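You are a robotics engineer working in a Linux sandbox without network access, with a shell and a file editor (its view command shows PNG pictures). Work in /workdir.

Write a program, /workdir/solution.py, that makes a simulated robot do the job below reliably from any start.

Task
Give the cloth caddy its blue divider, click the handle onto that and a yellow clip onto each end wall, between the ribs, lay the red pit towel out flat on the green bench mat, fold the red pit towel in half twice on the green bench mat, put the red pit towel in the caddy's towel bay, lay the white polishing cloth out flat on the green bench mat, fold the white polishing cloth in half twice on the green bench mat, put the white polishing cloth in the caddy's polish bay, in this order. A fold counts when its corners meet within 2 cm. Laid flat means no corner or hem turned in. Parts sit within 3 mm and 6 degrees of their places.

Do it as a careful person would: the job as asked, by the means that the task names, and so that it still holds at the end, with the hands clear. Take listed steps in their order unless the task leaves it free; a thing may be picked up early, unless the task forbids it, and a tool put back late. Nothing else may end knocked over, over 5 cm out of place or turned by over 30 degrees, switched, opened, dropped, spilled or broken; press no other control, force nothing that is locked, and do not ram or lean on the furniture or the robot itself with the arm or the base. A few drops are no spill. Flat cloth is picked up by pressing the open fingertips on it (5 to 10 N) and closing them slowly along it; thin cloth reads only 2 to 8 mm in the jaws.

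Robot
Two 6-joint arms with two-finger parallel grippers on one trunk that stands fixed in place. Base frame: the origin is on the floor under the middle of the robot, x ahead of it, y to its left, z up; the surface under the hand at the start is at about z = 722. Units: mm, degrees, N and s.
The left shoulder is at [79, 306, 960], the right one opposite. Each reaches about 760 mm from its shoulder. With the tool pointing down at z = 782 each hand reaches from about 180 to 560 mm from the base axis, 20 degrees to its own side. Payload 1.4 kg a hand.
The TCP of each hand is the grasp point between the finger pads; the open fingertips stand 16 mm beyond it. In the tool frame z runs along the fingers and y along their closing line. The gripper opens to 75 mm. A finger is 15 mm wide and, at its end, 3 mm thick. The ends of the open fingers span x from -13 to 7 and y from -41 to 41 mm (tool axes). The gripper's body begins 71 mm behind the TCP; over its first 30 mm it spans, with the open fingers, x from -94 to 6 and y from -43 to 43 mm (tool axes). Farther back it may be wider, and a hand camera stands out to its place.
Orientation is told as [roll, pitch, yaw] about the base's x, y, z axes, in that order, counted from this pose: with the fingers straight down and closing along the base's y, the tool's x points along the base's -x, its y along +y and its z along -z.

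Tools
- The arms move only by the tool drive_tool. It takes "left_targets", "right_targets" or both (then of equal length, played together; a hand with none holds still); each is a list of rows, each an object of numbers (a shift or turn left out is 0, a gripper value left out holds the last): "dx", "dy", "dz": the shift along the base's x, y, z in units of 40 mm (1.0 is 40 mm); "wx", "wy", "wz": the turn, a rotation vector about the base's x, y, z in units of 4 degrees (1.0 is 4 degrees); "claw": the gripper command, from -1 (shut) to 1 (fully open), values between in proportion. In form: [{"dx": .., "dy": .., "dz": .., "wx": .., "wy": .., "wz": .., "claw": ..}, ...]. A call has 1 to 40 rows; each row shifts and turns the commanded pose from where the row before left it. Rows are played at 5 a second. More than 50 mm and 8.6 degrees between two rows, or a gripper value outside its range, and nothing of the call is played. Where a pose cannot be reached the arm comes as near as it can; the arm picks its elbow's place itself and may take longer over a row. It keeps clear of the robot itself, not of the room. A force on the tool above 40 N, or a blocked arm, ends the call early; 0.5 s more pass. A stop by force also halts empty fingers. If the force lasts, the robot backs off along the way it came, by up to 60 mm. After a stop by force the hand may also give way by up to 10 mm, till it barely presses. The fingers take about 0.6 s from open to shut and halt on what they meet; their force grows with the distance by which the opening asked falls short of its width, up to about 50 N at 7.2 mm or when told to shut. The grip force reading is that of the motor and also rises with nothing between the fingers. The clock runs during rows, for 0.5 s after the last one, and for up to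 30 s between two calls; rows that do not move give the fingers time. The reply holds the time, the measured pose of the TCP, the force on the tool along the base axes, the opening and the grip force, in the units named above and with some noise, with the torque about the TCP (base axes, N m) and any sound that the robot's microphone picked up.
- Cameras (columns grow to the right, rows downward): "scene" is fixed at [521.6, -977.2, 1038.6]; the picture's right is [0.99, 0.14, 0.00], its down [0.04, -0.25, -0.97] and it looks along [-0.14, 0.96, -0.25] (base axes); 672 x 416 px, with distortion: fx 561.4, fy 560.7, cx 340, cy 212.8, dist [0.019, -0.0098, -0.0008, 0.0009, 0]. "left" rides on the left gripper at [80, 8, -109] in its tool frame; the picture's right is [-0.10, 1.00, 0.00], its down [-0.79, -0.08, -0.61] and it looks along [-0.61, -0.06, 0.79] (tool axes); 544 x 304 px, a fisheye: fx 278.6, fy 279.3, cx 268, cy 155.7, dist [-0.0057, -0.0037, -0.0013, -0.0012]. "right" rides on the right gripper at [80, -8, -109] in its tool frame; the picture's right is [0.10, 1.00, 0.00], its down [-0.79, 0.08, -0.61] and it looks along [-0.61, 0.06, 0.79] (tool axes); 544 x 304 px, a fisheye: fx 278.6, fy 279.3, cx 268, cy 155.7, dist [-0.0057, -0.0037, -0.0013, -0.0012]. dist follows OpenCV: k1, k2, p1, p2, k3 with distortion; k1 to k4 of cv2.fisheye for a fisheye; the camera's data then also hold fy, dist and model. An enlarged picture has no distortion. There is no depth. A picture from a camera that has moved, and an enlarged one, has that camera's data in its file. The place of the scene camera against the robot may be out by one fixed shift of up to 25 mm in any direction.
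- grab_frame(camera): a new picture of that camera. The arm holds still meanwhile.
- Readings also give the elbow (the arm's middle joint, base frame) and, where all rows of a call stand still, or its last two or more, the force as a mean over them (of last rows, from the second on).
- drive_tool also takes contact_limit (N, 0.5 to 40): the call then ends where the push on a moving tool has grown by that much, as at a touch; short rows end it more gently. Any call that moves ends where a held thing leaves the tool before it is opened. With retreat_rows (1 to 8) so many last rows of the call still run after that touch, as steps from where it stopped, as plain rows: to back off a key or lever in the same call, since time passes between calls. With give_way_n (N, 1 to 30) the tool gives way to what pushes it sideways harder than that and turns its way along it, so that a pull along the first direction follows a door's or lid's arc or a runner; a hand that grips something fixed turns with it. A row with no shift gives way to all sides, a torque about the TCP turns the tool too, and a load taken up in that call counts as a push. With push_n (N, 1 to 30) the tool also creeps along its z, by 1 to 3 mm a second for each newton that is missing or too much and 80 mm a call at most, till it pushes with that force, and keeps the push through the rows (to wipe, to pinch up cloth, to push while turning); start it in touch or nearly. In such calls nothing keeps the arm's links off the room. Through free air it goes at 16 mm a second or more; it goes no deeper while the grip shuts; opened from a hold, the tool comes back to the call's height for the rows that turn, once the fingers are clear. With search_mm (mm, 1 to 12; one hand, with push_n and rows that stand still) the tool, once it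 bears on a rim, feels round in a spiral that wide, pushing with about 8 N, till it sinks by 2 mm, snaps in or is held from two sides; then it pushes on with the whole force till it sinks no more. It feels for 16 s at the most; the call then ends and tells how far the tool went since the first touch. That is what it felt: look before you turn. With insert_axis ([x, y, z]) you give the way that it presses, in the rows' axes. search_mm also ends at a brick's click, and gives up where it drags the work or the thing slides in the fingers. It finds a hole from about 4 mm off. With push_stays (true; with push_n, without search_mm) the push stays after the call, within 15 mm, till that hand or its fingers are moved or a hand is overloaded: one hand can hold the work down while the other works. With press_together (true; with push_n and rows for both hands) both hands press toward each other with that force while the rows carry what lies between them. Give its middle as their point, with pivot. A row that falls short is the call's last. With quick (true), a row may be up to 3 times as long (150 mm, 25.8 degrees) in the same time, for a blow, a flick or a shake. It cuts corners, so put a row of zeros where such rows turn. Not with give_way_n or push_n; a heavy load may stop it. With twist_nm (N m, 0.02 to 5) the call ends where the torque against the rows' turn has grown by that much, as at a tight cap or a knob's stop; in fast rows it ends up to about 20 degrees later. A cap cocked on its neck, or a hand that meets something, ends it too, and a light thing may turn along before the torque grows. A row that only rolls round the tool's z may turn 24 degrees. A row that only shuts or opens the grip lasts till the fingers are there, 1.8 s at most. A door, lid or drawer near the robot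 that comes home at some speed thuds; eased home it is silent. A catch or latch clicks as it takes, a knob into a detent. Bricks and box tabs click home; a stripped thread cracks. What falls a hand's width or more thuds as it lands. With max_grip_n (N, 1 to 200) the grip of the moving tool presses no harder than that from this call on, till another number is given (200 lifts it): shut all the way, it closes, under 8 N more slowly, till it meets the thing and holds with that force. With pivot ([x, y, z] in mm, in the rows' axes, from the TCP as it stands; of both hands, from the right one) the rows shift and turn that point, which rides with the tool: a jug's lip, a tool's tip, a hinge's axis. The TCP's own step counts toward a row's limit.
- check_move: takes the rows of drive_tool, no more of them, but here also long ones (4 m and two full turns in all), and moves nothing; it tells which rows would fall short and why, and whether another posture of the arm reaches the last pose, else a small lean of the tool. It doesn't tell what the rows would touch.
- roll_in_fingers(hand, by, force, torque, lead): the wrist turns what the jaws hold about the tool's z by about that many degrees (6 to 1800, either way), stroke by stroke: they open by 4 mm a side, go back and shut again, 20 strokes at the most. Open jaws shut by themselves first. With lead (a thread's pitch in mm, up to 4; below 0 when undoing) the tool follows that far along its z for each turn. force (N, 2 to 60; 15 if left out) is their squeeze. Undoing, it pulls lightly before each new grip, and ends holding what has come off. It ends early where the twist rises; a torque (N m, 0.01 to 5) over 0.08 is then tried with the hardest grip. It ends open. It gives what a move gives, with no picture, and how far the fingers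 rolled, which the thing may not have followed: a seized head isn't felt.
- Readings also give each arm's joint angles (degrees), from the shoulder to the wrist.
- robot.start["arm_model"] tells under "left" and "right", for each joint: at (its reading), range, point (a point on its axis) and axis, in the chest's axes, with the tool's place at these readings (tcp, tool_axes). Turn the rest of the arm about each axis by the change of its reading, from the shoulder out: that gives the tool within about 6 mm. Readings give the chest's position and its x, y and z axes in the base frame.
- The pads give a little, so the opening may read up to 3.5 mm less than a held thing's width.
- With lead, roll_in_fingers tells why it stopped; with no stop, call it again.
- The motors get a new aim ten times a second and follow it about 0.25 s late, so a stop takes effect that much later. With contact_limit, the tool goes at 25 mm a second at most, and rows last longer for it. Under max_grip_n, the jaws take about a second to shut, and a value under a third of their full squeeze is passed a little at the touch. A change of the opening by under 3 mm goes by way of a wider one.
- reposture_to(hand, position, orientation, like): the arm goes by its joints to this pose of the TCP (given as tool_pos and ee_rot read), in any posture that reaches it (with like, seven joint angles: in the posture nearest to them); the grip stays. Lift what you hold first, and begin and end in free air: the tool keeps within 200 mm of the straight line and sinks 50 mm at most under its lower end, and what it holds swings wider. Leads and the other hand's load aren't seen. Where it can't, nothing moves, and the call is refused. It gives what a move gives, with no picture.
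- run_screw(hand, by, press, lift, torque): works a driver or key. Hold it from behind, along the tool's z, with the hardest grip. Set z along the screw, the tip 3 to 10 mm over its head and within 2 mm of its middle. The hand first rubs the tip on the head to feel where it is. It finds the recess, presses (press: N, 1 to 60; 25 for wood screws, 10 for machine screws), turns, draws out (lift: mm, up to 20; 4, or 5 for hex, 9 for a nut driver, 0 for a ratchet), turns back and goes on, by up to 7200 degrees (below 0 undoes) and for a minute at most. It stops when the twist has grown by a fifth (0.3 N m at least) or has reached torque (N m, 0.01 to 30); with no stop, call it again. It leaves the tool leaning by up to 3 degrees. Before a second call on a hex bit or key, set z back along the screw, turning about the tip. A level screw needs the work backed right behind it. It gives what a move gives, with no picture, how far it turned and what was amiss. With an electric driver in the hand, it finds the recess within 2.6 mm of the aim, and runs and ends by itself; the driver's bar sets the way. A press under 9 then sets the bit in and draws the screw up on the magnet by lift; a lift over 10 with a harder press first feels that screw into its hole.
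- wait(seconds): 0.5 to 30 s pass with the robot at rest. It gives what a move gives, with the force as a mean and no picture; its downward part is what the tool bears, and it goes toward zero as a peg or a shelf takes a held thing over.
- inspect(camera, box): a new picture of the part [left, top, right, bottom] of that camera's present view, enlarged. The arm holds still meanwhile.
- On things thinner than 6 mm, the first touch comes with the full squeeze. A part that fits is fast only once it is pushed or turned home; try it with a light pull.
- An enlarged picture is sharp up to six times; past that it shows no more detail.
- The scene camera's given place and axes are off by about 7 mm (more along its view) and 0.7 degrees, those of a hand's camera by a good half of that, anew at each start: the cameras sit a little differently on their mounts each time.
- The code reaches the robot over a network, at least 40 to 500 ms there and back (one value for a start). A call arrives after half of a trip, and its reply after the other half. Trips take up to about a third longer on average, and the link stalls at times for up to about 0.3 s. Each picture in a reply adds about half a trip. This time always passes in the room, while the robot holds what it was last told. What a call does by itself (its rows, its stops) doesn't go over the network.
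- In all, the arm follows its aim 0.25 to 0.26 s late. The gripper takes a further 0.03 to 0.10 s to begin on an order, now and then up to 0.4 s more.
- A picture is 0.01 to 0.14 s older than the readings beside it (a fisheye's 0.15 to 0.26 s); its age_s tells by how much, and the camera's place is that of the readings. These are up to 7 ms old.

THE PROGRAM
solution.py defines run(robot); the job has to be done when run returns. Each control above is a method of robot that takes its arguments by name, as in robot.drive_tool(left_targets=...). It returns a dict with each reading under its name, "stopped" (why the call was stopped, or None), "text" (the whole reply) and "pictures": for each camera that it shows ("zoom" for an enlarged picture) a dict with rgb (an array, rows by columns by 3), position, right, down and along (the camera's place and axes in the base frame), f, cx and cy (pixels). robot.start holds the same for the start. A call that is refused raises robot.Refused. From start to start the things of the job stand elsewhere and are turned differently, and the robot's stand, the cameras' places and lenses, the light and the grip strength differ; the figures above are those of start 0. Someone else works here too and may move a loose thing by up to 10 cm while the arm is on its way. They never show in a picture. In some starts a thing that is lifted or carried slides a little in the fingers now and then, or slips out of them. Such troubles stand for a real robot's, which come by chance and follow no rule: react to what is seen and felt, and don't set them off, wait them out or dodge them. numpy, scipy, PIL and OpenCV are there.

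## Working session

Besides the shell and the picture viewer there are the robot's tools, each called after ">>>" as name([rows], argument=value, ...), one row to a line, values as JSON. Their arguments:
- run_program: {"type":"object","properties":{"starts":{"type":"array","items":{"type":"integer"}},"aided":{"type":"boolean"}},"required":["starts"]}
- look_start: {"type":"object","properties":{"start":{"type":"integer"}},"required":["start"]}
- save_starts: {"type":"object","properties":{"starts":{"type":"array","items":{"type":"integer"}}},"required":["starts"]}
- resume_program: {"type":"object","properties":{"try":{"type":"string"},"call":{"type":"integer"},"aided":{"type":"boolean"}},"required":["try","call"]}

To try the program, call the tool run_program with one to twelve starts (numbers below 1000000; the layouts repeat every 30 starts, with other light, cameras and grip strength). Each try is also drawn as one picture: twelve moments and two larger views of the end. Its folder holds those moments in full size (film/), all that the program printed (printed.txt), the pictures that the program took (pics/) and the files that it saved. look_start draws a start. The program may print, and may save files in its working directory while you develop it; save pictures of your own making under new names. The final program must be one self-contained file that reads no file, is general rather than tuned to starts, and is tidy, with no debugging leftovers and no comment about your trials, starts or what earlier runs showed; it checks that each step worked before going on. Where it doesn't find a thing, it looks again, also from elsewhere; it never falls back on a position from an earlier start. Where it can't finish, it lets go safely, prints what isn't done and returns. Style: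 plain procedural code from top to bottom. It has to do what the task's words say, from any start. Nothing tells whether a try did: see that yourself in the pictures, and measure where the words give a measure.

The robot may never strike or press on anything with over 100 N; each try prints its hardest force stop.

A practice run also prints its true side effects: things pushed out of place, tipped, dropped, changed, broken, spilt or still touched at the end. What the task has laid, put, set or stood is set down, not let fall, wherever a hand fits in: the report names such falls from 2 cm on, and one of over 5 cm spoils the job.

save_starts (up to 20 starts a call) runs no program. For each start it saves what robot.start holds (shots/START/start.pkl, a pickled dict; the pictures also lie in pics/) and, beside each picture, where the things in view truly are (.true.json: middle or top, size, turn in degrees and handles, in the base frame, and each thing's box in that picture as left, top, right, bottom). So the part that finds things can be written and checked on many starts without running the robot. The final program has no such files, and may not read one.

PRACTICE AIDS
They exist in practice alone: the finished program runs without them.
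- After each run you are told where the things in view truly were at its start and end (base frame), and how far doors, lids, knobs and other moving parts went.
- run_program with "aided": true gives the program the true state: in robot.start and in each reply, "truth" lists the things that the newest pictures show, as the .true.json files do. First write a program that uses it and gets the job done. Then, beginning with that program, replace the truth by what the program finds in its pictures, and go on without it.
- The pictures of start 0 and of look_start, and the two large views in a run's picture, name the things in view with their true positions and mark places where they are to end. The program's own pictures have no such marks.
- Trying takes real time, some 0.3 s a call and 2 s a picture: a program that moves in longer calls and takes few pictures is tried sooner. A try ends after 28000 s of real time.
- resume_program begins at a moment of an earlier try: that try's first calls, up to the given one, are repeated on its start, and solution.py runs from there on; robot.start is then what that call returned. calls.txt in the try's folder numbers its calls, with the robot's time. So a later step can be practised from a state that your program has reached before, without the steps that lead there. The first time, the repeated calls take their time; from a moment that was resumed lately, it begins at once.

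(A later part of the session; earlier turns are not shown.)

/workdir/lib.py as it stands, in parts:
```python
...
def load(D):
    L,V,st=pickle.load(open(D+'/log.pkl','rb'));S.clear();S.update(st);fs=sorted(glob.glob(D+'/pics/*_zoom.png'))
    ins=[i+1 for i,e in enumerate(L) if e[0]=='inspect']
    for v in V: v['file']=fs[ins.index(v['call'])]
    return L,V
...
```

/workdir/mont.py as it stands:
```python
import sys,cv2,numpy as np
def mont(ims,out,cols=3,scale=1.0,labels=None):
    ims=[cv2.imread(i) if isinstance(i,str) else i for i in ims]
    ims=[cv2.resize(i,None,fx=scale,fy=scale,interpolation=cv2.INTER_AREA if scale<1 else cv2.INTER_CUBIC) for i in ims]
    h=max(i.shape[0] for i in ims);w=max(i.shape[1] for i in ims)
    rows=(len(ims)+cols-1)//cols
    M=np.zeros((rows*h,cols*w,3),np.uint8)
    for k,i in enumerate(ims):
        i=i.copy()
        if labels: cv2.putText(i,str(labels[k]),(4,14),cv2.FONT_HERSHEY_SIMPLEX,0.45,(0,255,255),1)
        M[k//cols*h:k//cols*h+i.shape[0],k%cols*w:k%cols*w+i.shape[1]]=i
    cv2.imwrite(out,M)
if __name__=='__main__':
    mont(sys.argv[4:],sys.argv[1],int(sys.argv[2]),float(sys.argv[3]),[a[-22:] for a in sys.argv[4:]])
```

View /workdir/v/a.png

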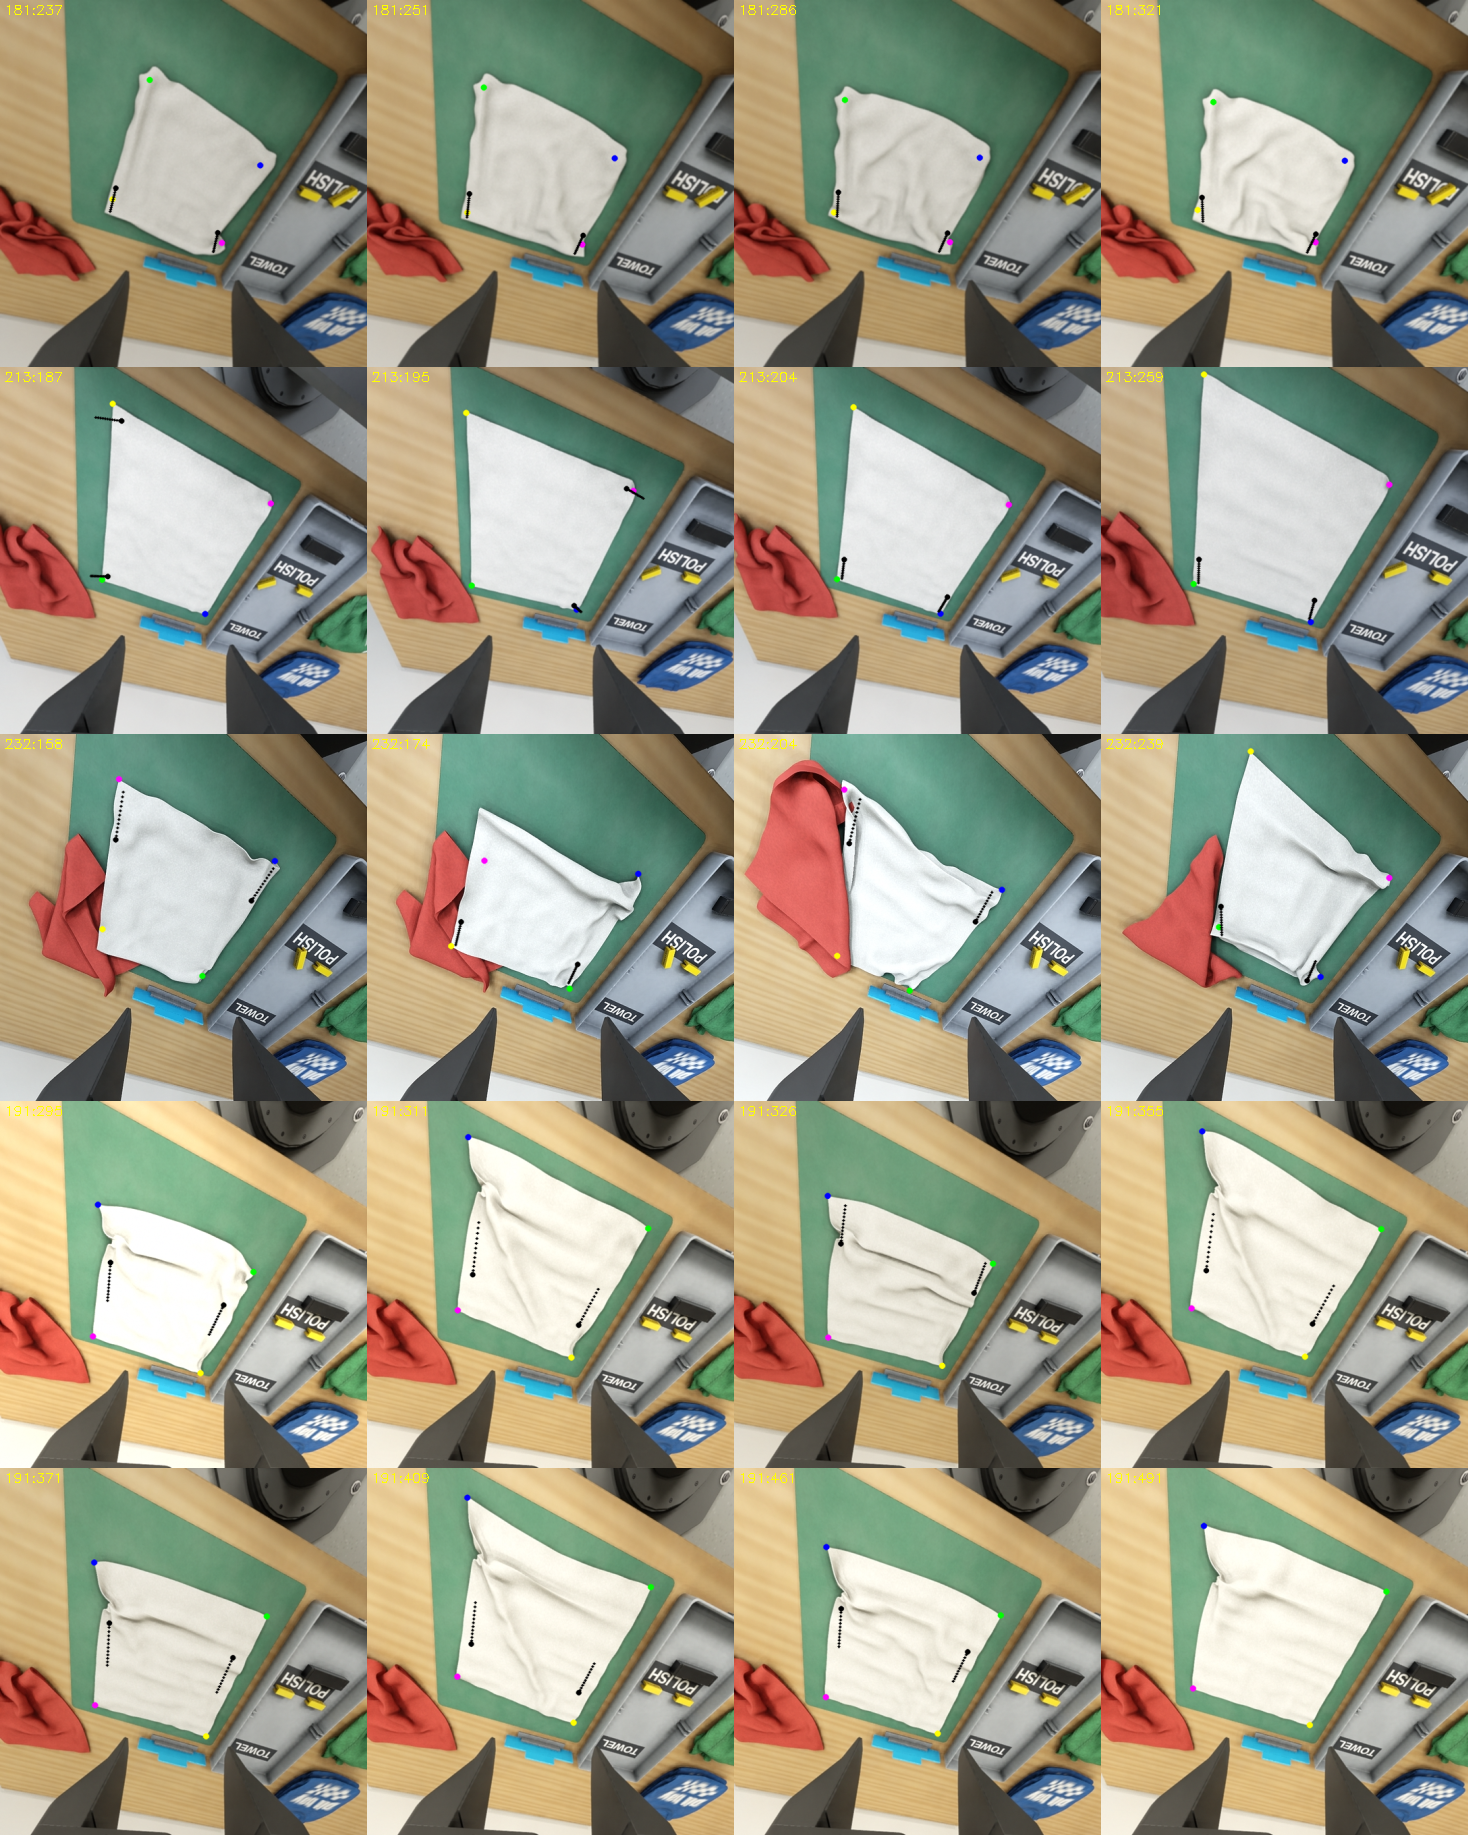

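```bash
cd /workdir && grep uneven runs/025_start213/log.txt | cut -c1-120 | uniq | tail -8; cat > u9.py <<'E'
from lib import *
for a in sys.argv[2:]:
    L,Vs=load(f'runs/{sys.argv[1]}_start{a}');last={};print('---',a)
    for i,e in enumerate(L):
        for t in e[2].get('truth',[]):
            if t['name'] in('cloth caddy','blue divider','green bench mat') and 'mount' not in e[4]:
                p=np.r_[t.get('centre',t.get('top')),t['yaw'],t.get('tilt') or 0]
                if t['name'] in last and np.abs(p-last[t['name']]).max()>2: print(i,e[2].get('time_s'),e[4][-50:],t['name'],(p-last[t['name']]).round(),(e[2].get('stopped') or '')[:60])
                if t['name'] not in last or np.abs(p-last[t['name']]).max()>2: last[t['name']]=p
            elif t['name'] in last and 'mount' in e[4]: del last[t['name']]
        st=e[2].get('stopped') or ''
        if st and 'left the tool' not in st: print(i,'STOP',e[4][-50:],st[:130])
E
python3 u9.py 025 269 205 198 150 181 187 227 230 209 191 213 232 | cut -c1-220
```

```text
187 uneven [250.8 250.0 254.4 253.2] [362.2 350.8] [68.5 34.2 82.8 73.3]
195 uneven [249.5 250.3 255.9 254.3] [361.2 353.0] [71.2 29.1 81.1 80.8]
204 uneven [248.5 254.6 255.0 256.8] [360.7 357.0] [73.4 38.2 73.4 78.8]
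213 uneven [231.7 253.8 240.7 264.9] [353.9 347.5] [84.9 42.4 80.8 88.2]
229 uneven [241.6 253.3 247.3 243.0] [351.0 345.6] [67.7 44.3 80.8 78.8]
244 uneven [247.1 252.6 255.2 251.1] [359.3 351.9] [67.3 36.4 81.3 80.8]
252 uneven [244.1 252.6 257.6 258.1] [358.3 357.4] [ 58.6  35.0  80.8 101.9]
259 uneven [249.8 254.6 254.0 255.3] [359.5 357.3] [73.3 48.6 74.7 80.9]
--- 269
196 STOP mount>made_fast>press_home>send stopped in row 7 (left hand): the arm was blocked (hand on something outside); the commanded pose is now the measured one
210 STOP mount>made_fast>press_home>send stopped in row 4 (left hand): the arm was blocked (hand on something outside); the commanded pose is now the measured one
223 STOP mount>made_fast>press_home>send stopped in row 4 (left hand): the arm was blocked (hand on something outside); the commanded pose is now the measured one
237 STOP mount>made_fast>press_home>send stopped in row 9 (left hand): the force on the tool passed its limit at 40 N (the readings are from after the stop); the commanded
289 501.9 ay_and_fold>lay_flat>tidy>pull_out>draw_along>send blue divider [3.0 2.0 0.0 0.0 0.0] 
289 501.9 ay_and_fold>lay_flat>tidy>pull_out>draw_along>send cloth caddy [3.0 2.0 0.0 0.0 0.0] 
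291 503.9 ay_and_fold>lay_flat>tidy>pull_out>draw_along>send blue divider [47.0 15.0  0.0  1.0  0.0] 
291 503.9 ay_and_fold>lay_flat>tidy>pull_out>draw_along>send cloth caddy [48.0 15.0  0.0  1.0  0.0] 
356 680.0 away>lay_and_fold>lay_flat>spread>lay>carried>send cloth caddy [1.0 3.0 0.0 0.0 0.0] 
357 688.0 _away>lay_and_fold>lay_flat>spread>drop_cloth>send blue divider [3.0 3.0 0.0 1.0 0.0] 
357 688.0 _away>lay_and_fold>lay_flat>spread>drop_cloth>send cloth caddy [3.0 0.0 0.0 1.0 0.0] 
370 STOP way>lay_and_fold>lay_flat>roll_out>draw_along>send stopped in row 4 (left hand): the force on the tool passed its limit at 40 N (the readings are from after the stop); the commanded
523 1130.8 _away>lay_and_fold>lay_flat>spread>drop_cloth>send blue divider [ 9.0 -3.0 30.0  5.0 21.0] 
524 1135.7 put_away>lay_and_fold>lay_flat>see_cloth>send blue divider [ -6.0   1.0 -25.0  21.0  43.0] 
--- 205
159 STOP mount>made_fast>press_home>send stopped in row 4 (left hand): the arm was blocked (hand on something outside); the commanded pose is now the measured one
227 STOP ay_and_fold>lay_flat>tidy>pull_out>draw_along>send stopped in row 5 (left hand): the force on the tool passed its limit at 40 N (the readings are from after the stop); the commanded
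267 582.6 way>lay_and_fold>lay_flat>roll_out>draw_along>send blue divider [4.0 9.0 0.0 4.0 0.0] 
267 582.6 way>lay_and_fold>lay_flat>roll_out>draw_along>send cloth caddy [ 4.0 10.0  0.0  4.0  0.0] 
269 585.1 way>lay_and_fold>lay_flat>roll_out>draw_along>send blue divider [ 0.0 13.0  0.0  2.0  0.0] 
269 585.1 way>lay_and_fold>lay_flat>roll_out>draw_along>send cloth caddy [ 0.0 13.0  0.0  2.0  0.0] 
270 587.4 way>lay_and_fold>lay_flat>roll_out>draw_along>send blue divider [-1.0 11.0  0.0  2.0  0.0] 
270 587.4 way>lay_and_fold>lay_flat>roll_out>draw_along>send cloth caddy [-1.0 10.0  0.0  2.0  0.0] 
284 636.4 way>lay_and_fold>lay_flat>roll_out>draw_along>send blue divider [12.0  5.0  9.0  1.0  2.0] 
284 636.4 way>lay_and_fold>lay_flat>roll_out>draw_along>send cloth caddy [12.0  6.0  0.0  1.0  0.0] 
285 641.4 put_away>lay_and_fold>lay_flat>see_cloth>send blue divider [ 40.0 -17.0 -15.0  13.0  95.0] 
300 679.0 _away>lay_and_fold>lay_flat>spread>drop_cloth>send blue divider [ 4.0  1.0  0.0  2.0 -1.0] 
390 894.8 ut_away>lay_and_fold>lay_flat>spread>pinch_up>send blue divider [ 2.0 -4.0  0.0  1.0  0.0] 
390 894.8 ut_away>lay_and_fold>lay_flat>spread>pinch_up>send cloth caddy [ 2.0 -5.0  0.0  2.0  0.0] 
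611 1485.0 put_away>stow>smooth_out>drop_cloth>send blue divider [  2.0 -28.0   5.0   3.0   2.0] 
614 1492.8 put_away>settle>draw_along>approach>send blue divider [  7.0  12.0  15.0 -20.0  54.0] 
615 1494.1 put_away>settle>draw_along>send blue divider [-16.0   4.0  -1.0 -17.0  -3.0] 
616 1495.6 put_away>settle>draw_along>send blue divider [-45.0  27.0 -37.0 -23.0 -67.0] 
--- 198
341 723.3 put_away>stow>smooth_out>drop_cloth>send blue divider [ 1.0 -3.0  0.0 -1.0  0.0] 
471 STOP ut_away>lay_and_fold>lay_flat>spread>pinch_up>send stopped in row 15 (left hand): the arm was blocked; the commanded pose is now the measured one
472 STOP ut_away>lay_and_fold>lay_flat>spread>pinch_up>send stopped in row 3 (left hand): the force on the tool passed its limit at 40 N (the readings are from after the stop); the commanded
--- 150
--- 181
73 STOP trial>lay_flat>tidy>pull_out>draw_along>send stopped in row 5 (left hand): the force on the tool passed its limit at 40 N (the readings are from after the stop); the commanded
169 462.2 trial>lay_flat>spread>lay>carried>send blue divider [-2.0  0.0  0.0  0.0  5.0] 
170 465.6 trial>lay_flat>spread>drop_cloth>send cloth caddy [-13.0  -4.0   0.0   0.0   0.0] 
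--- 187
285 STOP trial>lay_flat>spread>pinch_up>send stopped in row 4 (right hand): the force on the tool passed its limit at 47 N (the readings are from after the stop); the commande
--- 227
237 627.0 trial>lay_flat>tidy>pull_out>draw_along>send cloth caddy [ 1.0 14.0  0.0 -4.0  0.0] 
--- 230
38 STOP trial>lay_flat>spread>pinch_up>send stopped in row 14 (left hand): the arm was blocked; the commanded pose is now the measured one
180 STOP trial>lay_flat>spread>pinch_up>approach>send stopped in row 26 (left hand): the force on the tool passed its limit at 40 N (the readings are from after the stop); the commande
--- 209
--- 191
--- 213
--- 232
170 445.2 trial>lay_flat>spread>lay>carried>send blue divider [-2.0  0.0  0.0  0.0  5.0] 
253 727.3 trial>lay_flat>spread>lay>carried>send blue divider [ 2.0  0.0  0.0  0.0 -5.0] 
```

```bash
cd /workdir && cat src/c_parts.py; cat lib.py
```

```text
# ---------------------------------------------------------------- finding the parts

SIZE = {'divider': np.array([171.0, 4.0, 62.0]), 'handle': np.array([82.0, 20.0, 20.0]), 'clip': np.array([36.0, 11.0, 18.0])}
COLOUR = {'divider': 'blue', 'handle': 'black', 'clip': 'yellow'}
PLATE, TAB = np.array([171.0, 4.0, 40.0]), np.array([70.0, 4.0, 22.0])
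HOLDER = np.array([134.0, 44.0, 16.0])  # the block that the loose divider stands in
BAY = {'polish': -89.0, 'towel': 89.0}


def part_edges(name):
    """A part's edges, drawn in a little for their rounding."""
    if name == 'handle':
        return box_edges(SIZE[name] - 0.55, np.zeros(3), 2.5, 2)
    if name == 'clip':
        edges = box_edges(SIZE[name] - 0.55, np.zeros(3), 0.8, 1)
        return edges[(np.abs(edges[:, 0, 1]) > 3.2) | (edges[:, 0, 2] > 0)]
    plate, tab = box_edges(PLATE - 0.55, -11 * UP, 2, 3), box_edges(TAB - 0.55, 20 * UP, 2, 2)
    free = np.abs(plate[:, 0, 0]) > np.where(plate[:, 0, 2] > 0, 40, 66)
    return np.vstack([plate[free], tab[tab[:, 0, 2] > 12]])


def fit_outline(views, images, edges, pose, basis, span, pivot):
    """Moves a pose along the columns of a basis until the edges lie on an outline. Gives it and the share of them that fit."""
    state, fitted, share = np.zeros(7), pose, 0.0  # the seventh: by how much the whole outline looks wider
    for width, scale in narrowing(span):
        matches, outline_count = [], 0
        for view, image in zip(views, images):
            placed = placed_edges(fitted, edges)
            facing = ((view['camera'][0] - placed[:, :1]) * placed[:, 1:]).sum(2) > 0
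            outline = (facing[:, 0] != facing[:, 1]) & np.isfinite(sample(image, project(view, placed[:, :1]))[:, 0])
            found, pixels, normals = find_edges(view, image, placed, width)
            found &= outline
            matches.append((view, edges[found, 0], exact_edges(view, pixels, normals)[found], normals[found]))
            outline_count += outline.sum()
        for _ in range(3):
            normal, pull, fitting = np.eye(7), state.copy(), 0
            for view, points, pixels, normals in matches:
                residual, gradient = misfit(view, place(fitted, points), pixels, normals)
                jacobian = np.c_[by_motion(place(fitted, points), gradient, pivot) @ basis, 0.15 * length(gradient)]
                residual += jacobian[:, 6] * state[6]
                weighted = jacobian.T * weights(residual, 2 * scale) * 4
                normal, pull = normal + weighted @ jacobian, pull + weighted @ residual
                fitting += (np.abs(residual) < 2).sum()
            state -= np.linalg.solve(normal, pull)
            motion = basis @ state[:6]
            fitted = shifted(pivoted(pose, pivot, motion[3:]), motion[:3])
            share = fitting / max(outline_count, 20)
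    return fitted, share


def fit_part(views, name, guesses, spread, span, axes=np.eye(3), pivot=None, colour=None):
    """Fits a part's pose from each guess. Spread: how far it may shift along and turn about the given axes.

    Gives the best pose, with a preference for the first guess, and the share of the outline in view that fits."""
    edges, images = part_edges(name), [tint(view, colour or COLOUR[name]) for view in views]
    fits = [fit_outline(views, images, edges, pose, np.kron(np.eye(2), axes) * spread, span, pose[0] if pivot is None else pivot)
            for pose in guesses]
    best = max(fits, key=lambda fit: fit[1] + 0.04 * (fit is fits[0]))
    note_part(views, name, *best)
    return best


def lengthwise(name, pose, count):
    """Guesses at a part's pose along its length, where its outline also fits well in wrong places."""
    return [shifted(pose, step * min(6, SIZE[name][0] / 12) * pose[1][:, 0]) for step in sorted(range(-count, count + 1), key=abs)]


def part_evidence(view, name, grid):
    """How much each point of a grid looks like a part, from -1 to 1."""
    pixels = project(view, grid)
    if name != 'handle':
        return np.sign(sample(tint(view, COLOUR[name]), pixels))
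    light = sample(np.where(view['hidden'], np.nan, view['rgb'].mean(2)), pixels)
    around = cv2.morphologyEx(np.nan_to_num(light), cv2.MORPH_CLOSE, np.ones((35, 35)))
    evidence = np.clip((0.65 - light / (np.minimum(around, np.percentile(np.nan_to_num(light), 80)) + 1)) * 6, -1, 1)
    floor = local(frame('caddy'), sight_crossing(view, grid, FLOOR))
    on_label = (np.abs(np.abs(floor[..., 0] - 20) - 89) < LABEL[0] / 2 + 1) & (np.abs(floor[..., 1]) < LABEL[1] / 2 + 1)
    on_wall = over_caddy(view, grid, RIM, 0) != over_caddy(view, grid, FLOOR, -8)
    evidence[on_label | on_wall] = np.minimum(evidence[on_label | on_wall], 0.3)
    evidence[(sample(tint(view, 'grey'), pixels) < -0.1) | (sample(tint(view, 'not green'), pixels) < -0.1)] = -1
    return evidence


def spot_part(views, name, centre, radius, known):
    """Looks for an upright part around a point on the surface that it stands on. Gives its pose, or None."""
    size = SIZE[name]
    grid = ground(centre + size[2] / 2 * UP, radius, 1.5 if radius < 120 else 3)
    layers = []
    for view in views:
        layers.append(np.nan_to_num(part_evidence(view, name, grid)))
        for other, other_size in known:
            layers[-1][sample(np.float32(cover(view, place(other, box_corners(other_size + 1)))), project(view, grid)) > 0.5] = -0.3
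    pose, score = find_rectangle((np.mean(layers, 0) + np.max(layers, 0)) / 2, grid, size + [0, 16 * (name == 'divider'), 0], 8)
    note('spot', name, score)
    if score < 0.38:
        return None
    guesses = [shifted(guess, offset * pose[1][:, 1]) for offset in (0, -5, 5) for guess in lengthwise(name, pose, 5 - abs(offset) // 2)]
    pose, share = fit_part(views, name, guesses, [8, 8, 0.5, 0.05, 0.05, 8], 20 if name == 'divider' else 7)
    return pose if share > (0.55 if name == 'clip' else 0.42) else None


def look_for_parts(hand, name, centre, radius, spins):
    """The boxes of the parts around a point that are still loose while a named one is."""
    views, boxes = [], []
    for spin in spins:
        travel(hand, sight_pose(hand, centre, 180 + 0.7 * radius, spin, 30 * (name == 'divider'), 0.15 + 0.1 * (radius < 100) + 0.003 * abs(spin)), 75)
        views.append(look(hand))
        caddy_in_place(views[-1])
    views = [blanked(view, fitted_parts()) for view in views]
    for kind in ('divider',) if name == 'divider' else ('clip', 'clip', 'handle')[:2 + (name == 'handle')]:
        pose = spot_part(views, kind, centre, radius, boxes + fitted_parts())
        boxes += [(pose, SIZE[kind])] if pose else []
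    return boxes


def find_parts(hand, name):
    """Finds the loose parts of one kind. Gives their poses, and the boxes of all loose parts seen near them."""
    polish, towel = (place(frame('caddy'), [BAY[bay], 0, FLOOR]) for bay in ('polish', 'towel'))
    mat = at_height(frame('mat')[0], MAT_TOP)
    places = [(at_height(pose[0], MAT_TOP), 60, (0, 40)) for pose, size in S['aside'] if size is SIZE[name]]
    places += [(polish, 90, (0, 60)), (polish, 90, (-60, 30)), (mat + [0, 90, 0], 170, (0,)), (towel, 90, (0, 40)), (polish, 200, (0, 60))]
    if name == 'divider':
        places = [(at_height(mat, FLOOR) + [x, y, 0], 200, (0,)) for x, y in ((160, 50), (160, -100), (0, 0), (160, 220))]
    for centre, radius, spins in places:
        boxes = look_for_parts(hand, name, centre, radius, spins)
        if any(size is SIZE[name] for _, size in boxes):
            return [pose for pose, size in boxes if size is SIZE[name]], boxes
    raise RuntimeError(f'no loose {name} was found standing upright')


# ---------------------------------------------------------------- choosing a grip

def grips(name):
    """The ways to hold a part: a cost, the tool's pose in the part's frame, and the width between the jaws."""
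    if name == 'divider':
        options = [(abs(tilt - 36) / 10, [0, 0, 22], 90, tilt, [1, 0, 8], TAB[0]) for tilt in range(24, 52, 3)]
    else:
        options = [(abs(tilt) / 10 + abs(shift) / 5, [shift, 0, 4], 0, tilt, [1, 0, 8], SIZE[name][1])
                   for tilt in range(-16, 33, 8) for shift in np.arange(-2, 3) * SIZE[name][0] / 8]
    if name == 'clip':
        options += [(2 + abs(tilt) / 10 + depth / 8, [0, 0, 9], 90, tilt, [2.5, 0, TIP[2] - depth], SIZE[name][0])
                    for tilt in [*range(-24, 32, 8), *range(32, 56, 2)] for depth in ((6, 11, 16) if tilt > 40 else (6,))]
    for cost, point, heading, tilt, pad, width in options:
        rotation = aim(UP, heading, tilt)[1]
        yield cost, (point - rotation @ pad, rotation), width


def hand_points(hand, gap):
    body = np.array([[x, y, -71] for x in np.linspace(-94, 6, 11) for y in np.linspace(-43, 43, 9)])
    camera = place(S['mount'][hand], box_corners([24] * 3, [0, 0, -15]))
    stalk = camera.mean(0) + [[-x, 0, 4] for x in range(0, 90, 6)]
    return np.vstack([finger_points(gap, -1), finger_points(gap, 1), body, camera, (camera[::2] + camera[1::2]) / 2, stalk])


def caddy_walls():
    boxes = [(centre, size) for side in (-1, 1) for centre, size in
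             (([0, 90 * side], [368, 8]), ([180 * side, 0], [8, 188]), ([0, 80 * side], [12, 12]))]
    return [(compose(frame('caddy'), (np.r_[centre, TABLE], np.eye(3))), np.r_[size, 2 * (RIM - TABLE)]) for centre, size in boxes]


def in_caddy(point):
    return (np.abs(local(frame('caddy'), point)[:2]) < CADDY[:2] / 2).all()


def clearance(points, boxes):
    room = points[:, 2].min() - TABLE + 2
    for pose, size in boxes:
        beyond = np.abs(local(pose, points)) - size / 2
        room = min(room, (length(np.maximum(beyond, 0)) + np.minimum(beyond.max(1), 0)).min())
    return room


def awkwardness(hand, pose, points, boxes):
    """A cost that grows as a pose nears the limits of the arm or brings the hand close to something."""
    spare = min(reserve(hand, pose), reserve(hand, raised(pose, 35)) + 5)
    if spare < -5:
        return np.inf
    room = clearance(place(pose, points), boxes)
    if room >= 0 and pose[0][0] < 380:
        room = min(room, *(trunk_room(balls_at(hand, raised(pose, height))) for height in (0, 45)))
    return np.inf if room < 0 else max(0, 16 - spare) ** 2 / 50 + max(0, 9 - room) ** 2 / 5


def either_way(pose):
    return [pose, (pose[0], pose[1] @ yaw(180))]


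def choose_carry(hand, name, source, target, loose, seat):
    """The best way for a hand to take a part from one pose to another."""
    best, shapes = {'cost': np.inf}, {}
    around = caddy_walls() + fitted_parts() + [box for box in loose if box[0] is not source]
    for cost, grip, width in grips(name):
        gap = min(75, width + 15)
        if gap not in shapes:
            shapes[gap] = hand_points(hand, gap)
        body = shapes[gap] if grip[1][2, 2] < -0.8 or name == 'divider' else np.vstack([shapes[gap], np.linspace(TIP, S['mount'][hand][0], 20)[2:]])
        carry = {'hand': hand, 'name': name, 'size': SIZE[name], 'grip': grip, 'width': width, 'gap': gap, 'cost': cost}
        for key, pose, boxes in (('target', target, fitted_parts() if seat else around), ('source', source, around)):
            if carry['cost'] < best['cost']:
                costs = [awkwardness(hand, compose(way, grip), body, boxes) for way in either_way(pose)]
                carry.update({key: either_way(pose)[np.argmin(costs)], 'cost': carry['cost'] + min(costs)})
        if carry['cost'] < best['cost']:
            best = carry
    return best


def choose_carries(hand, name, sources, seat, loose, direct=True):
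    """The carries that bring one of the parts to its seat: one, or two with a change of grip on the mat."""
    options = [(0 if direct else np.inf, [choose_carry(hand, name, source, seat, loose, True)]) for source in sources]
    loose = loose + [box for box in S['aside'] if all(length(box[0][0] - source[0]) > 30 for source in sources)]
    if name != 'divider' and min(extra + carries[0]['cost'] for extra, carries in options) > 12:
        spots = [(at_height(frame('mat')[0], MAT_TOP + SIZE[name][2] / 2) + [x, y, 0], yaw(angle))
                 for x in (-90, -20, 50, 110) for y in (120, 60, 0) for angle in range(0, 180, 20)]
        onward = [choose_carry(hand, name, spot, seat, loose, True) for spot in spots if all(length(spot[0] - box[0][0]) > 65 for box in loose)]
        options += [(2 + 3 * (helper != hand), [choose_carry(helper, name, source, last['source'], loose, False), last])
                    for last in sorted(onward, key=lambda carry: carry['cost'])[:24] if last['cost'] < np.inf
                    for helper in SIDE for source in sources]
    costs = [extra + sum(carry['cost'] for carry in carries) for extra, carries in options]
    if min(costs) == np.inf:
        raise RuntimeError(f'the {name} stands where it cannot be gripped')
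    note_carries(options[np.argmin(costs)][1])
    return options[np.argmin(costs)][1]


# ---------------------------------------------------------------- fitting the parts

ENTRY = {'divider': 40.0, 'handle': 10.0, 'clip': 14.0}  # how far above its seat a part first meets the caddy or the divider
FORCES = {'divider': (3, 6), 'handle': (8, 14), 'clip': (8,)}
SEARCH = [(0, 0), (-2.2, 0), (0, 2), (2.2, 0), (0, -2), (-2, -1.5)]


def seat_of(name, end=0):
    height = {'divider': FLOOR + 31, 'handle': FLOOR + 62, 'clip': RIM - 5}[name]
    return compose(frame('caddy'), (np.array([177.5 * end, 0, height]), yaw(90)))


def as_felt(view, pose):
    """Corrects a pose found in a view by what the arm's model is off by there."""
    return compose(true_pose(view['hand'], view['read'], errors_of(view['hand'])), compose(invert(view['tool']), pose))


def holds(carry):
    return -4.5 < opening(carry['hand']) - carry['width'] < 1.5


def let_go(hand, gap):
    """Opens the hand where it stands and draws it back."""
    relax(hand)
    plan(hand, claw=opening(hand), rows=1)
    plan(hand, claw=gap, rows=2)
    pause(hand, 2)
    back = raised((place(goal(hand), [0, 0, -10]), goal(hand)[1]), 5)
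    plan(hand, back, step=8)
    plan(hand, raised(back, 30), step=15)
    if not play():
        plan(hand, raised(back, 30), gap, step=12)
        play()
    S['held'].pop(hand, None)
    loosen('caddy', 2)


def sight_source(carry, view):
    """Where the part to be picked stands in a close view, or None if it is not about where it was."""
    name, views = carry['name'], [blanked(view, fitted_parts())]
    level = length(unit(carry['source'][0] - view['camera'][0]) * FLAT)
    pose, share = fit_part(views, name, lengthwise(name, carry['source'], 0), [2, 2, 0.3 + 4 * level ** 4, 0.1, 0.1, 3], 12)
    if share > (0.25 if name == 'handle' else 0.5):
        return pose
    guesses = [shifted(carry['source'], offset) for offset in sorted(ground(np.zeros(3), 12, 6).reshape(-1, 3), key=length)]
    pose, share = fit_part(views, name, guesses, [4, 4, 0.5 + 4 * level ** 4, 0.1, 0.1, 10], 12)
    return pose if share > 0.42 else None


def pick(carry):
    """Grips a part and lifts it. Tells whether the hand has it."""
< truncated lines 276-277 >
...epth = SIZE[name][2] / 2 - place(carry['grip'], [7, 0, TIP[2]])[2]
    change_to(hand)
    travel(hand, raised(compose(carry['source'], carry['grip']), depth + 28), carry['gap'])
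    for glance in range(4):
        view = look(hand)
        locate(view)
        source = sight_source(carry, view)
        if not source:
            if not glance:
                return False
            break
        carry['source'], pose = source, as_felt(view, compose(source, carry['grip']))
        if not glance:
            hover(hand, raised(pose, depth), 13)
        if line_up(hand, raised(pose, depth), tolerance=1.0 if name == 'divider' else 1.7) and glance:
            break
    note_truth('before grip', name, compose(invert(frame('caddy')), carry['source']), tips(hand) - place(pose, TIP))
    dip(hand, max(2, tips(hand)[2] - place(pose, TIP)[2] - depth + 2), 2)
    plan(hand, pose, step=5)
    for _ in range(2):
        if not play() or tool(hand)[0][2] - pose[0][2] < 2.2:
            break
        dip(hand, min(7, tool(hand)[0][2] - pose[0][2]), 2)
    arrived = play() and tool(hand)[0][2] - pose[0][2] < min(4.5, depth - 2)
    note('at grip', tips(hand) - place(pose, TIP), S['reply'][hand + '_wrist_force'])
    if arrived:
        plan(hand, claw=carry['width'] - 3, rows=4)
        plan(hand, claw=0, rows=1)
        pause(hand, 1)
        play()
    note('closed', opening(hand))
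    if not arrived or not holds(carry):
        let_go(hand, carry['gap'])
        return False
    S['held'][hand] = carry
    S['aside'] = [box for box in S['aside'] if length(box[0][0] - carry['source'][0]) > 30]
    carry['grip'] = carry['picked'] = place(carry['grip'], local(pose, tool(hand)[0]) * [1, 0, 1]), carry['grip'][1]
    plan(hand, raised(pose, 20), step=6)
    plan(hand, raised(pose, 90 if name == 'divider' else 55), step=20)
    play()
    return still_holds(carry)


def still_holds(carry):
    if not holds(carry):
        S['held'].pop(carry['hand'], None)
    return holds(carry)


def lower(hand, pose, force):
    """Goes down to a pose in short stages for as long as the hand follows."""
    left = tool(hand)[0][2] - pose[0][2]
    for _ in range(8):
        before = left
        plan(hand, raised(pose, max(-1, left - 10)), rows=4, push=-force * UP)
        play()
        left = tool(hand)[0][2] - pose[0][2]
        note('lower', force, tool(hand)[0] - pose[0], S['reply'][hand + '_wrist_force'])
        if left < 1.5 or before - left < 3:
            return


def measure_hold(carry, view):
    """Finds how the part sits in the fingers: as it was picked up, or else slid from where it last showed."""
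    name = carry['name']
    for grip, spread, count in ((carry['picked'], [1.5, 0.7, 0.8, 1, 2, 1], 1), (carry['grip'], [4, 1, 4, 1.5, 10, 1.5], 3)):
        pose, share = fit_part([view], name, lengthwise(name, compose(view['tool'], invert(grip)), count), spread, 32,
                               view['tool'][1], place(view['tool'], [0, 0, 8]), 'not mat' if name == 'handle' else None)
        if share > 0.42:
            carry['grip'] = compose(invert(pose), view['tool'])
            return


def set_down(carry):
    hand = carry['hand']
    travel(hand, raised(compose(carry['target'], carry['grip']), 20))
    measure_hold(carry, look(hand, FINGERS))
    plan(hand, raised(compose(carry['target'], carry['grip']), -1), step=4)
    play()
    let_go(hand, carry['gap'])
    if not in_caddy(carry['target'][0]):
        S['aside'].append((carry['target'], carry['size']))


def astray(carry, pose):
    """Where the middle of the held part's underside is, from where it belongs, in the caddy's axes."""
    point = local(carry['grip'], -carry['size'][2] / 2 * UP)
    return (place(tool(carry['hand']), point) - place(pose, point)) @ frame('caddy')[1]


def engaged(carry, pose, depth=4):
    """Whether the held part has entered its seat, rather than resting on it or passing beside it."""
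    off = astray(carry, pose)
    return off[2] < ENTRY[carry['name']] - depth and abs(off[0]) < 4


def caught(carry, pose):
    """Whether the held part is deep enough in its seat to be let go. In doubt, tries whether it can be drawn off sideways."""
    off = astray(carry, pose)
    if not engaged(carry, pose) or off[2] > 12:
        return False
    if abs(off[0]) > 2:
        relax(carry['hand'])
        plan(carry['hand'], rows=3, push=2 * np.sign(off[0]) * frame('caddy')[1][:, 0])
        play()
        note('tug', off, astray(carry, pose))
    return abs(astray(carry, pose)[0] - off[0]) < 3


def touch_down(carry, pose):
    """Lowers the held part until it meets the mouth of its seat."""
    for _ in range(3):
        height = astray(carry, pose)[2] - ENTRY[carry['name']]
        if height > 2.5:
            dip(carry['hand'], min(height + 1, 16), 3)
            play()


def feel_in(carry, pose, places, force, level):
    """Presses the held part on the mouth of its seat in one place after another, until it snaps in or sinks below a level."""
    hand, snaps = carry['hand'], S['snaps']
    relax(hand)
    start, shift = goal(hand), np.zeros(3)
    for target in places:
        for _ in range(4):
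            shift[:2] += np.clip(1.1 * (target - astray(carry, pose)[:2]), -2.5, 2.5)
            resting = at_height(start[0] + frame('caddy')[1] @ shift, tool(hand)[0][2]), start[1]
            plan(hand, raised(resting, 0.5), rows=2, push=np.zeros(3))
            pause(hand, 1)
            plan(hand, raised(resting, -3), rows=1)
            plan(hand, rows=2, push=-force * UP)
            moved = play()
            off = astray(carry, pose)
            note_truth('peck', carry['name'], carry['seat'], np.r_[off, shift[:2]])
            if not moved or S['snaps'] > snaps or off[2] < level or length(off[:2]) > 9:
                return
            if length(target - off[:2]) < 1:
                break


def line_up_over(carry, seat):
    """Lines the held part up over a seat by sight. Gives the tool's pose for the seat, or None if the caddy had moved away."""
    hand, entry = carry['hand'], ENTRY[carry['name']]
    for glance in range(2):
        view = look(hand, WIDE)
        if not caddy_in_place(view):
            return None
        sight = unit(place(frame('caddy'), seat[0]) - view['camera'][0]) * FLAT
        nearer = -2 * length(sight) ** 5 * sight  # along a flat line of sight the seat seems farther than it is
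        pose = as_felt(view, compose(shifted(compose(frame('caddy'), seat), nearer), carry['grip']))
        if not glance:
            hover(hand, raised(pose, entry), 12)
        line_up(hand, raised(pose, entry), local(carry['grip'], -carry['size'][2] / 2 * UP), 1.1 if glance else 2)
    return pose


def insert(carry):
    """Puts the held part into its seat and lets go of it. Tells whether it got that far."""
    hand, name, entry = carry['hand'], carry['name'], ENTRY[carry['name']]
    seat, snaps = compose(invert(frame('caddy')), carry['target']), S['snaps']
    note('seat', carry.setdefault('seat', seat)[0])
    for attempt in range(7):
        if name == 'handle' and attempt % 2 == 0:  # it is too glossy to be measured against the caddy
            travel(hand, sight_pose(hand, place(frame('mat'), [-50, 60, MAT_TOP]), 200, slant=0.5))
            measure_hold(carry, look(hand, FINGERS))
        travel(hand, raised(compose(compose(frame('caddy'), seat), carry['grip']), entry + 22), height=CLEAR + 25 * (name == 'divider'))
        if name != 'handle':
            measure_hold(carry, look(hand, AHEAD if name == 'divider' else FINGERS))
        pose = line_up_over(carry, seat)
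        if not still_holds(carry):
            return False
        if not pose:
            continue
        note_truth('above', name, seat, astray(carry, pose))
        touch_down(carry, pose)
        note_truth('dipped', name, seat, astray(carry, pose))
        feel_in(carry, pose, SEARCH, 3.5 if name == 'divider' else 5, entry - 4)
        for force in FORCES[name]:
            if engaged(carry, pose, 2.5) and S['snaps'] == snaps and (name != 'divider' or astray(carry, pose)[2] > 3):
                lower(hand, shifted(pose, frame('caddy')[1] @ astray(carry, pose) * FLAT / 2), force)
                note_truth('pushed', name, seat, astray(carry, pose))
        if name == 'handle' and S['snaps'] == snaps and engaged(carry, pose, 2.5):
            feel_in(carry, pose, [(astray(carry, pose)[0], y) for y in (-3, 3, -5, 5, 0)], 10, -6)
        if S['snaps'] > snaps or caught(carry, pose):
            let_go(hand, carry['gap'])
            note_truth('released', name, seat, 0)
            return True
        relax(hand)
        plan(hand, raised(tool(hand), entry + 20 - astray(carry, pose)[2]), step=8)
        play()
        loosen('caddy', 2)
    if name == 'divider':
        raise RuntimeError('the divider does not go into its place')
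    set_down(dict(carry, target=carry['source']))
    return False


def press_home(hand, name, part, force):
    """Presses on a part's top with the shut fingers."""
    top = part[0] + SIZE[name][2] / 2 * UP
    poses = [aim(top, heading, tilt) for tilt in range(0, 58, 3) for heading in outward(hand, top) + np.array([0, -15, 15, 30])]
    shape = hand_points(hand, 0)
    pose = min(poses, key=lambda pose: awkwardness(hand, pose, shape, fitted_parts() if name == 'clip' else []) + 10 * pose[1][2, 2])
    touch = np.array([np.interp(-pose[1][2, 0], [0, 0.2], [1, 6]), 0, TIP[2]])
    pose = top - pose[1] @ touch, pose[1]
    travel(hand, raised(pose, 24), 0)
    hover(hand, pose, 13)
    line_up(hand, pose, touch, 1.2)
    for _ in range(2):
        if play() and tool(hand)[0][2] - pose[0][2] > 4.5:
            dip(hand, tool(hand)[0][2] - pose[0][2], 3)
    if name == 'handle' and abs(part[1][2, 0]) > 0.09:  # its high end rests on the divider's tab, and is drawn off that
        plan(hand, rows=2, push=-4 * UP)
        plan(hand, shifted(goal(hand), 12 * np.sign(part[1][2, 0]) * part[1][:, 0]), rows=4)
    plan(hand, rows=4, push=-force * UP)
    play()
    note('press', tool(hand)[0] - pose[0], S['reply'][hand + '_wrist_force'])
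    plan(hand, rows=2, push=np.zeros(3))
    plan(hand, raised(pose, 40), step=15)
    play()
    loosen('caddy', 2)


def inspect_seat(name, end):
    """Looks at a part's seat from two sides. Gives the part's pose there, or None if it doesn't show."""
    views = []
    change_to('left')
    for spin, tilt in ((-60, 6), (20, 10 if end < 0 else 36)):
        travel('left', sight_pose('left', seat_of(name, end)[0], 200, spin, tilt), 75)
        views.append(look('left'))
        caddy_in_place(views[-1])
    seat = seat_of(name, end)
    pose, share = fit_part(views, name, [raised(seat, lift) for lift in (0, 4, 8, 12)], [1.5, 0.6, 3, 2, 2, 1], 7, seat[1])
    return pose if share > 0.35 else None


def made_fast(carry, end, snaps):
    """Makes sure that an inserted part is home: by its snap, or else by sight and by pressing on it."""
    name = carry['name']
    if name != 'divider' and S['snaps'] == snaps:
        press_home('left', name, seat_of(name, end), 10)
        note_truth('pressed', name, compose(invert(frame('caddy')), seat_of(name, end)), 0)
    for force in (10, 16, 22, 0):
        if S['snaps'] > snaps:
            return True
        pose = inspect_seat(name, end)
        if not pose:
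            return False
        home = length(pose[0] - seat_of(name, end)[0]) < 2.5 and pose[1][2, 2] > np.cos(np.radians(3 if name == 'divider' else 5))
        if home and (name == 'divider' or not force):
            return True
        if force:
            press_home('left', name, pose, force)
            note_truth('pressed', name, compose(invert(frame('caddy')), seat_of(name, end)), 0)
    return length(pose[0] - seat_of(name, end)[0]) < 5 and pose[1][2, 2] > np.cos(np.radians(8))


def clear_way():
    """Moves the loose parts that the divider would land on to the mat."""
    for _ in range(6):
        change_to('left')
        loose = look_for_parts('left', 'handle', place(frame('caddy'), [BAY['polish'], 0, FLOOR]), 90, (0, 60))
        spans = [local(frame('caddy'), place(pose, box_corners(size)))[:, 0] for pose, size in loose]
        blocking = [box for box, span in zip(loose, spans) if span.min() < 11 and span.max() > -11]
        if not blocking:
            return
        name = 'clip' if blocking[0][1] is SIZE['clip'] else 'handle'
        carry = choose_carries('left', name, [blocking[0][0]], seat_of(name, name == 'clip'), loose, False)[0]
        if pick(carry):
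            set_down(carry)
    raise RuntimeError("a loose part stays in the divider's way")


def mount(hand, name, end=0):
    """Finds a loose part and fits it to the caddy."""
    for _ in range(5):
        change_to(hand)
        sources, loose = find_parts(hand, name)
        if name == 'divider':
            S.setdefault('holder', ((at_height(sources[0][0], TABLE + HOLDER[2] / 2), sources[0][1]), HOLDER))
        carries = choose_carries(hand, name, sources, seat_of(name, end), loose)
        if len(carries) == 2:
            if not pick(carries[0]):
                continue
            set_down(carries[0])
        snaps = S['snaps']
        if pick(carries[-1]) and insert(carries[-1]) and made_fast(carries[-1], end, snaps):
            seat = compose(invert(frame('caddy')), seat_of(name, end))
            S['fitted'] += [(raised(seat, -11), PLATE), (raised(seat, 20), TAB)] if name == 'divider' else [(seat, SIZE[name])]
            return
    raise RuntimeError(f'the {name} could not be picked up and fitted')


import glob,pickle,os,sys,json
from mont import mont
exec(''.join(open(f).read() for f in sorted(glob.glob('/workdir/src/[a-d]_*.py'))))
np.set_printoptions(suppress=True,linewidth=200,precision=1,floatmode='fixed')
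def load(D):
    L,V,st=pickle.load(open(D+'/log.pkl','rb'));S.clear();S.update(st);fs=sorted(glob.glob(D+'/pics/*_zoom.png'))
    ins=[i+1 for i,e in enumerate(L) if e[0]=='inspect']
    for v in V: v['file']=fs[ins.index(v['call'])]
    return L,V
def full(v):
    v=dict(v,rgb=cv2.imread(v['file'])[...,::-1].astype(np.float32));S['calibration']=v['cal'].copy()
    v['hidden']=cover(v,place(v['tool'],box_corners([100,130,40],[-42,0,-82])))
    for s in(-1,1): v['hidden']|=cover(v,place(v['tool'],finger_points(v['gap'],s,1.2)))
    return v
def dots(im,v,P,col,r=1):
    for u in project(v,np.reshape(P,(-1,3))):
        if abs(u).max()<2000: cv2.circle(im,tuple((u*8).round().astype(int).tolist()),int(r*8),col,-1,cv2.LINE_AA,3)
def overlay(v):
    v=full(v);im=cv2.imread(v['file'])
    for n,c,e in LANDMARKS: e=placed_edges(frame(n),e);dots(im,v,e[in_sight(v,c,e),0],(0,0,255),.7)
    cv2.drawContours(im,cv2.findContours(np.uint8(v['hidden']),0,1)[0],-1,(255,0,255))
    for n,p in v.get('parts',[]): dots(im,v,placed_edges(p,part_edges(n))[:,0],(255,0,0) if n!='divider' else (0,255,255),.7)
    return im
note=note_part=note_shape=note_carries=lambda *a:None
```

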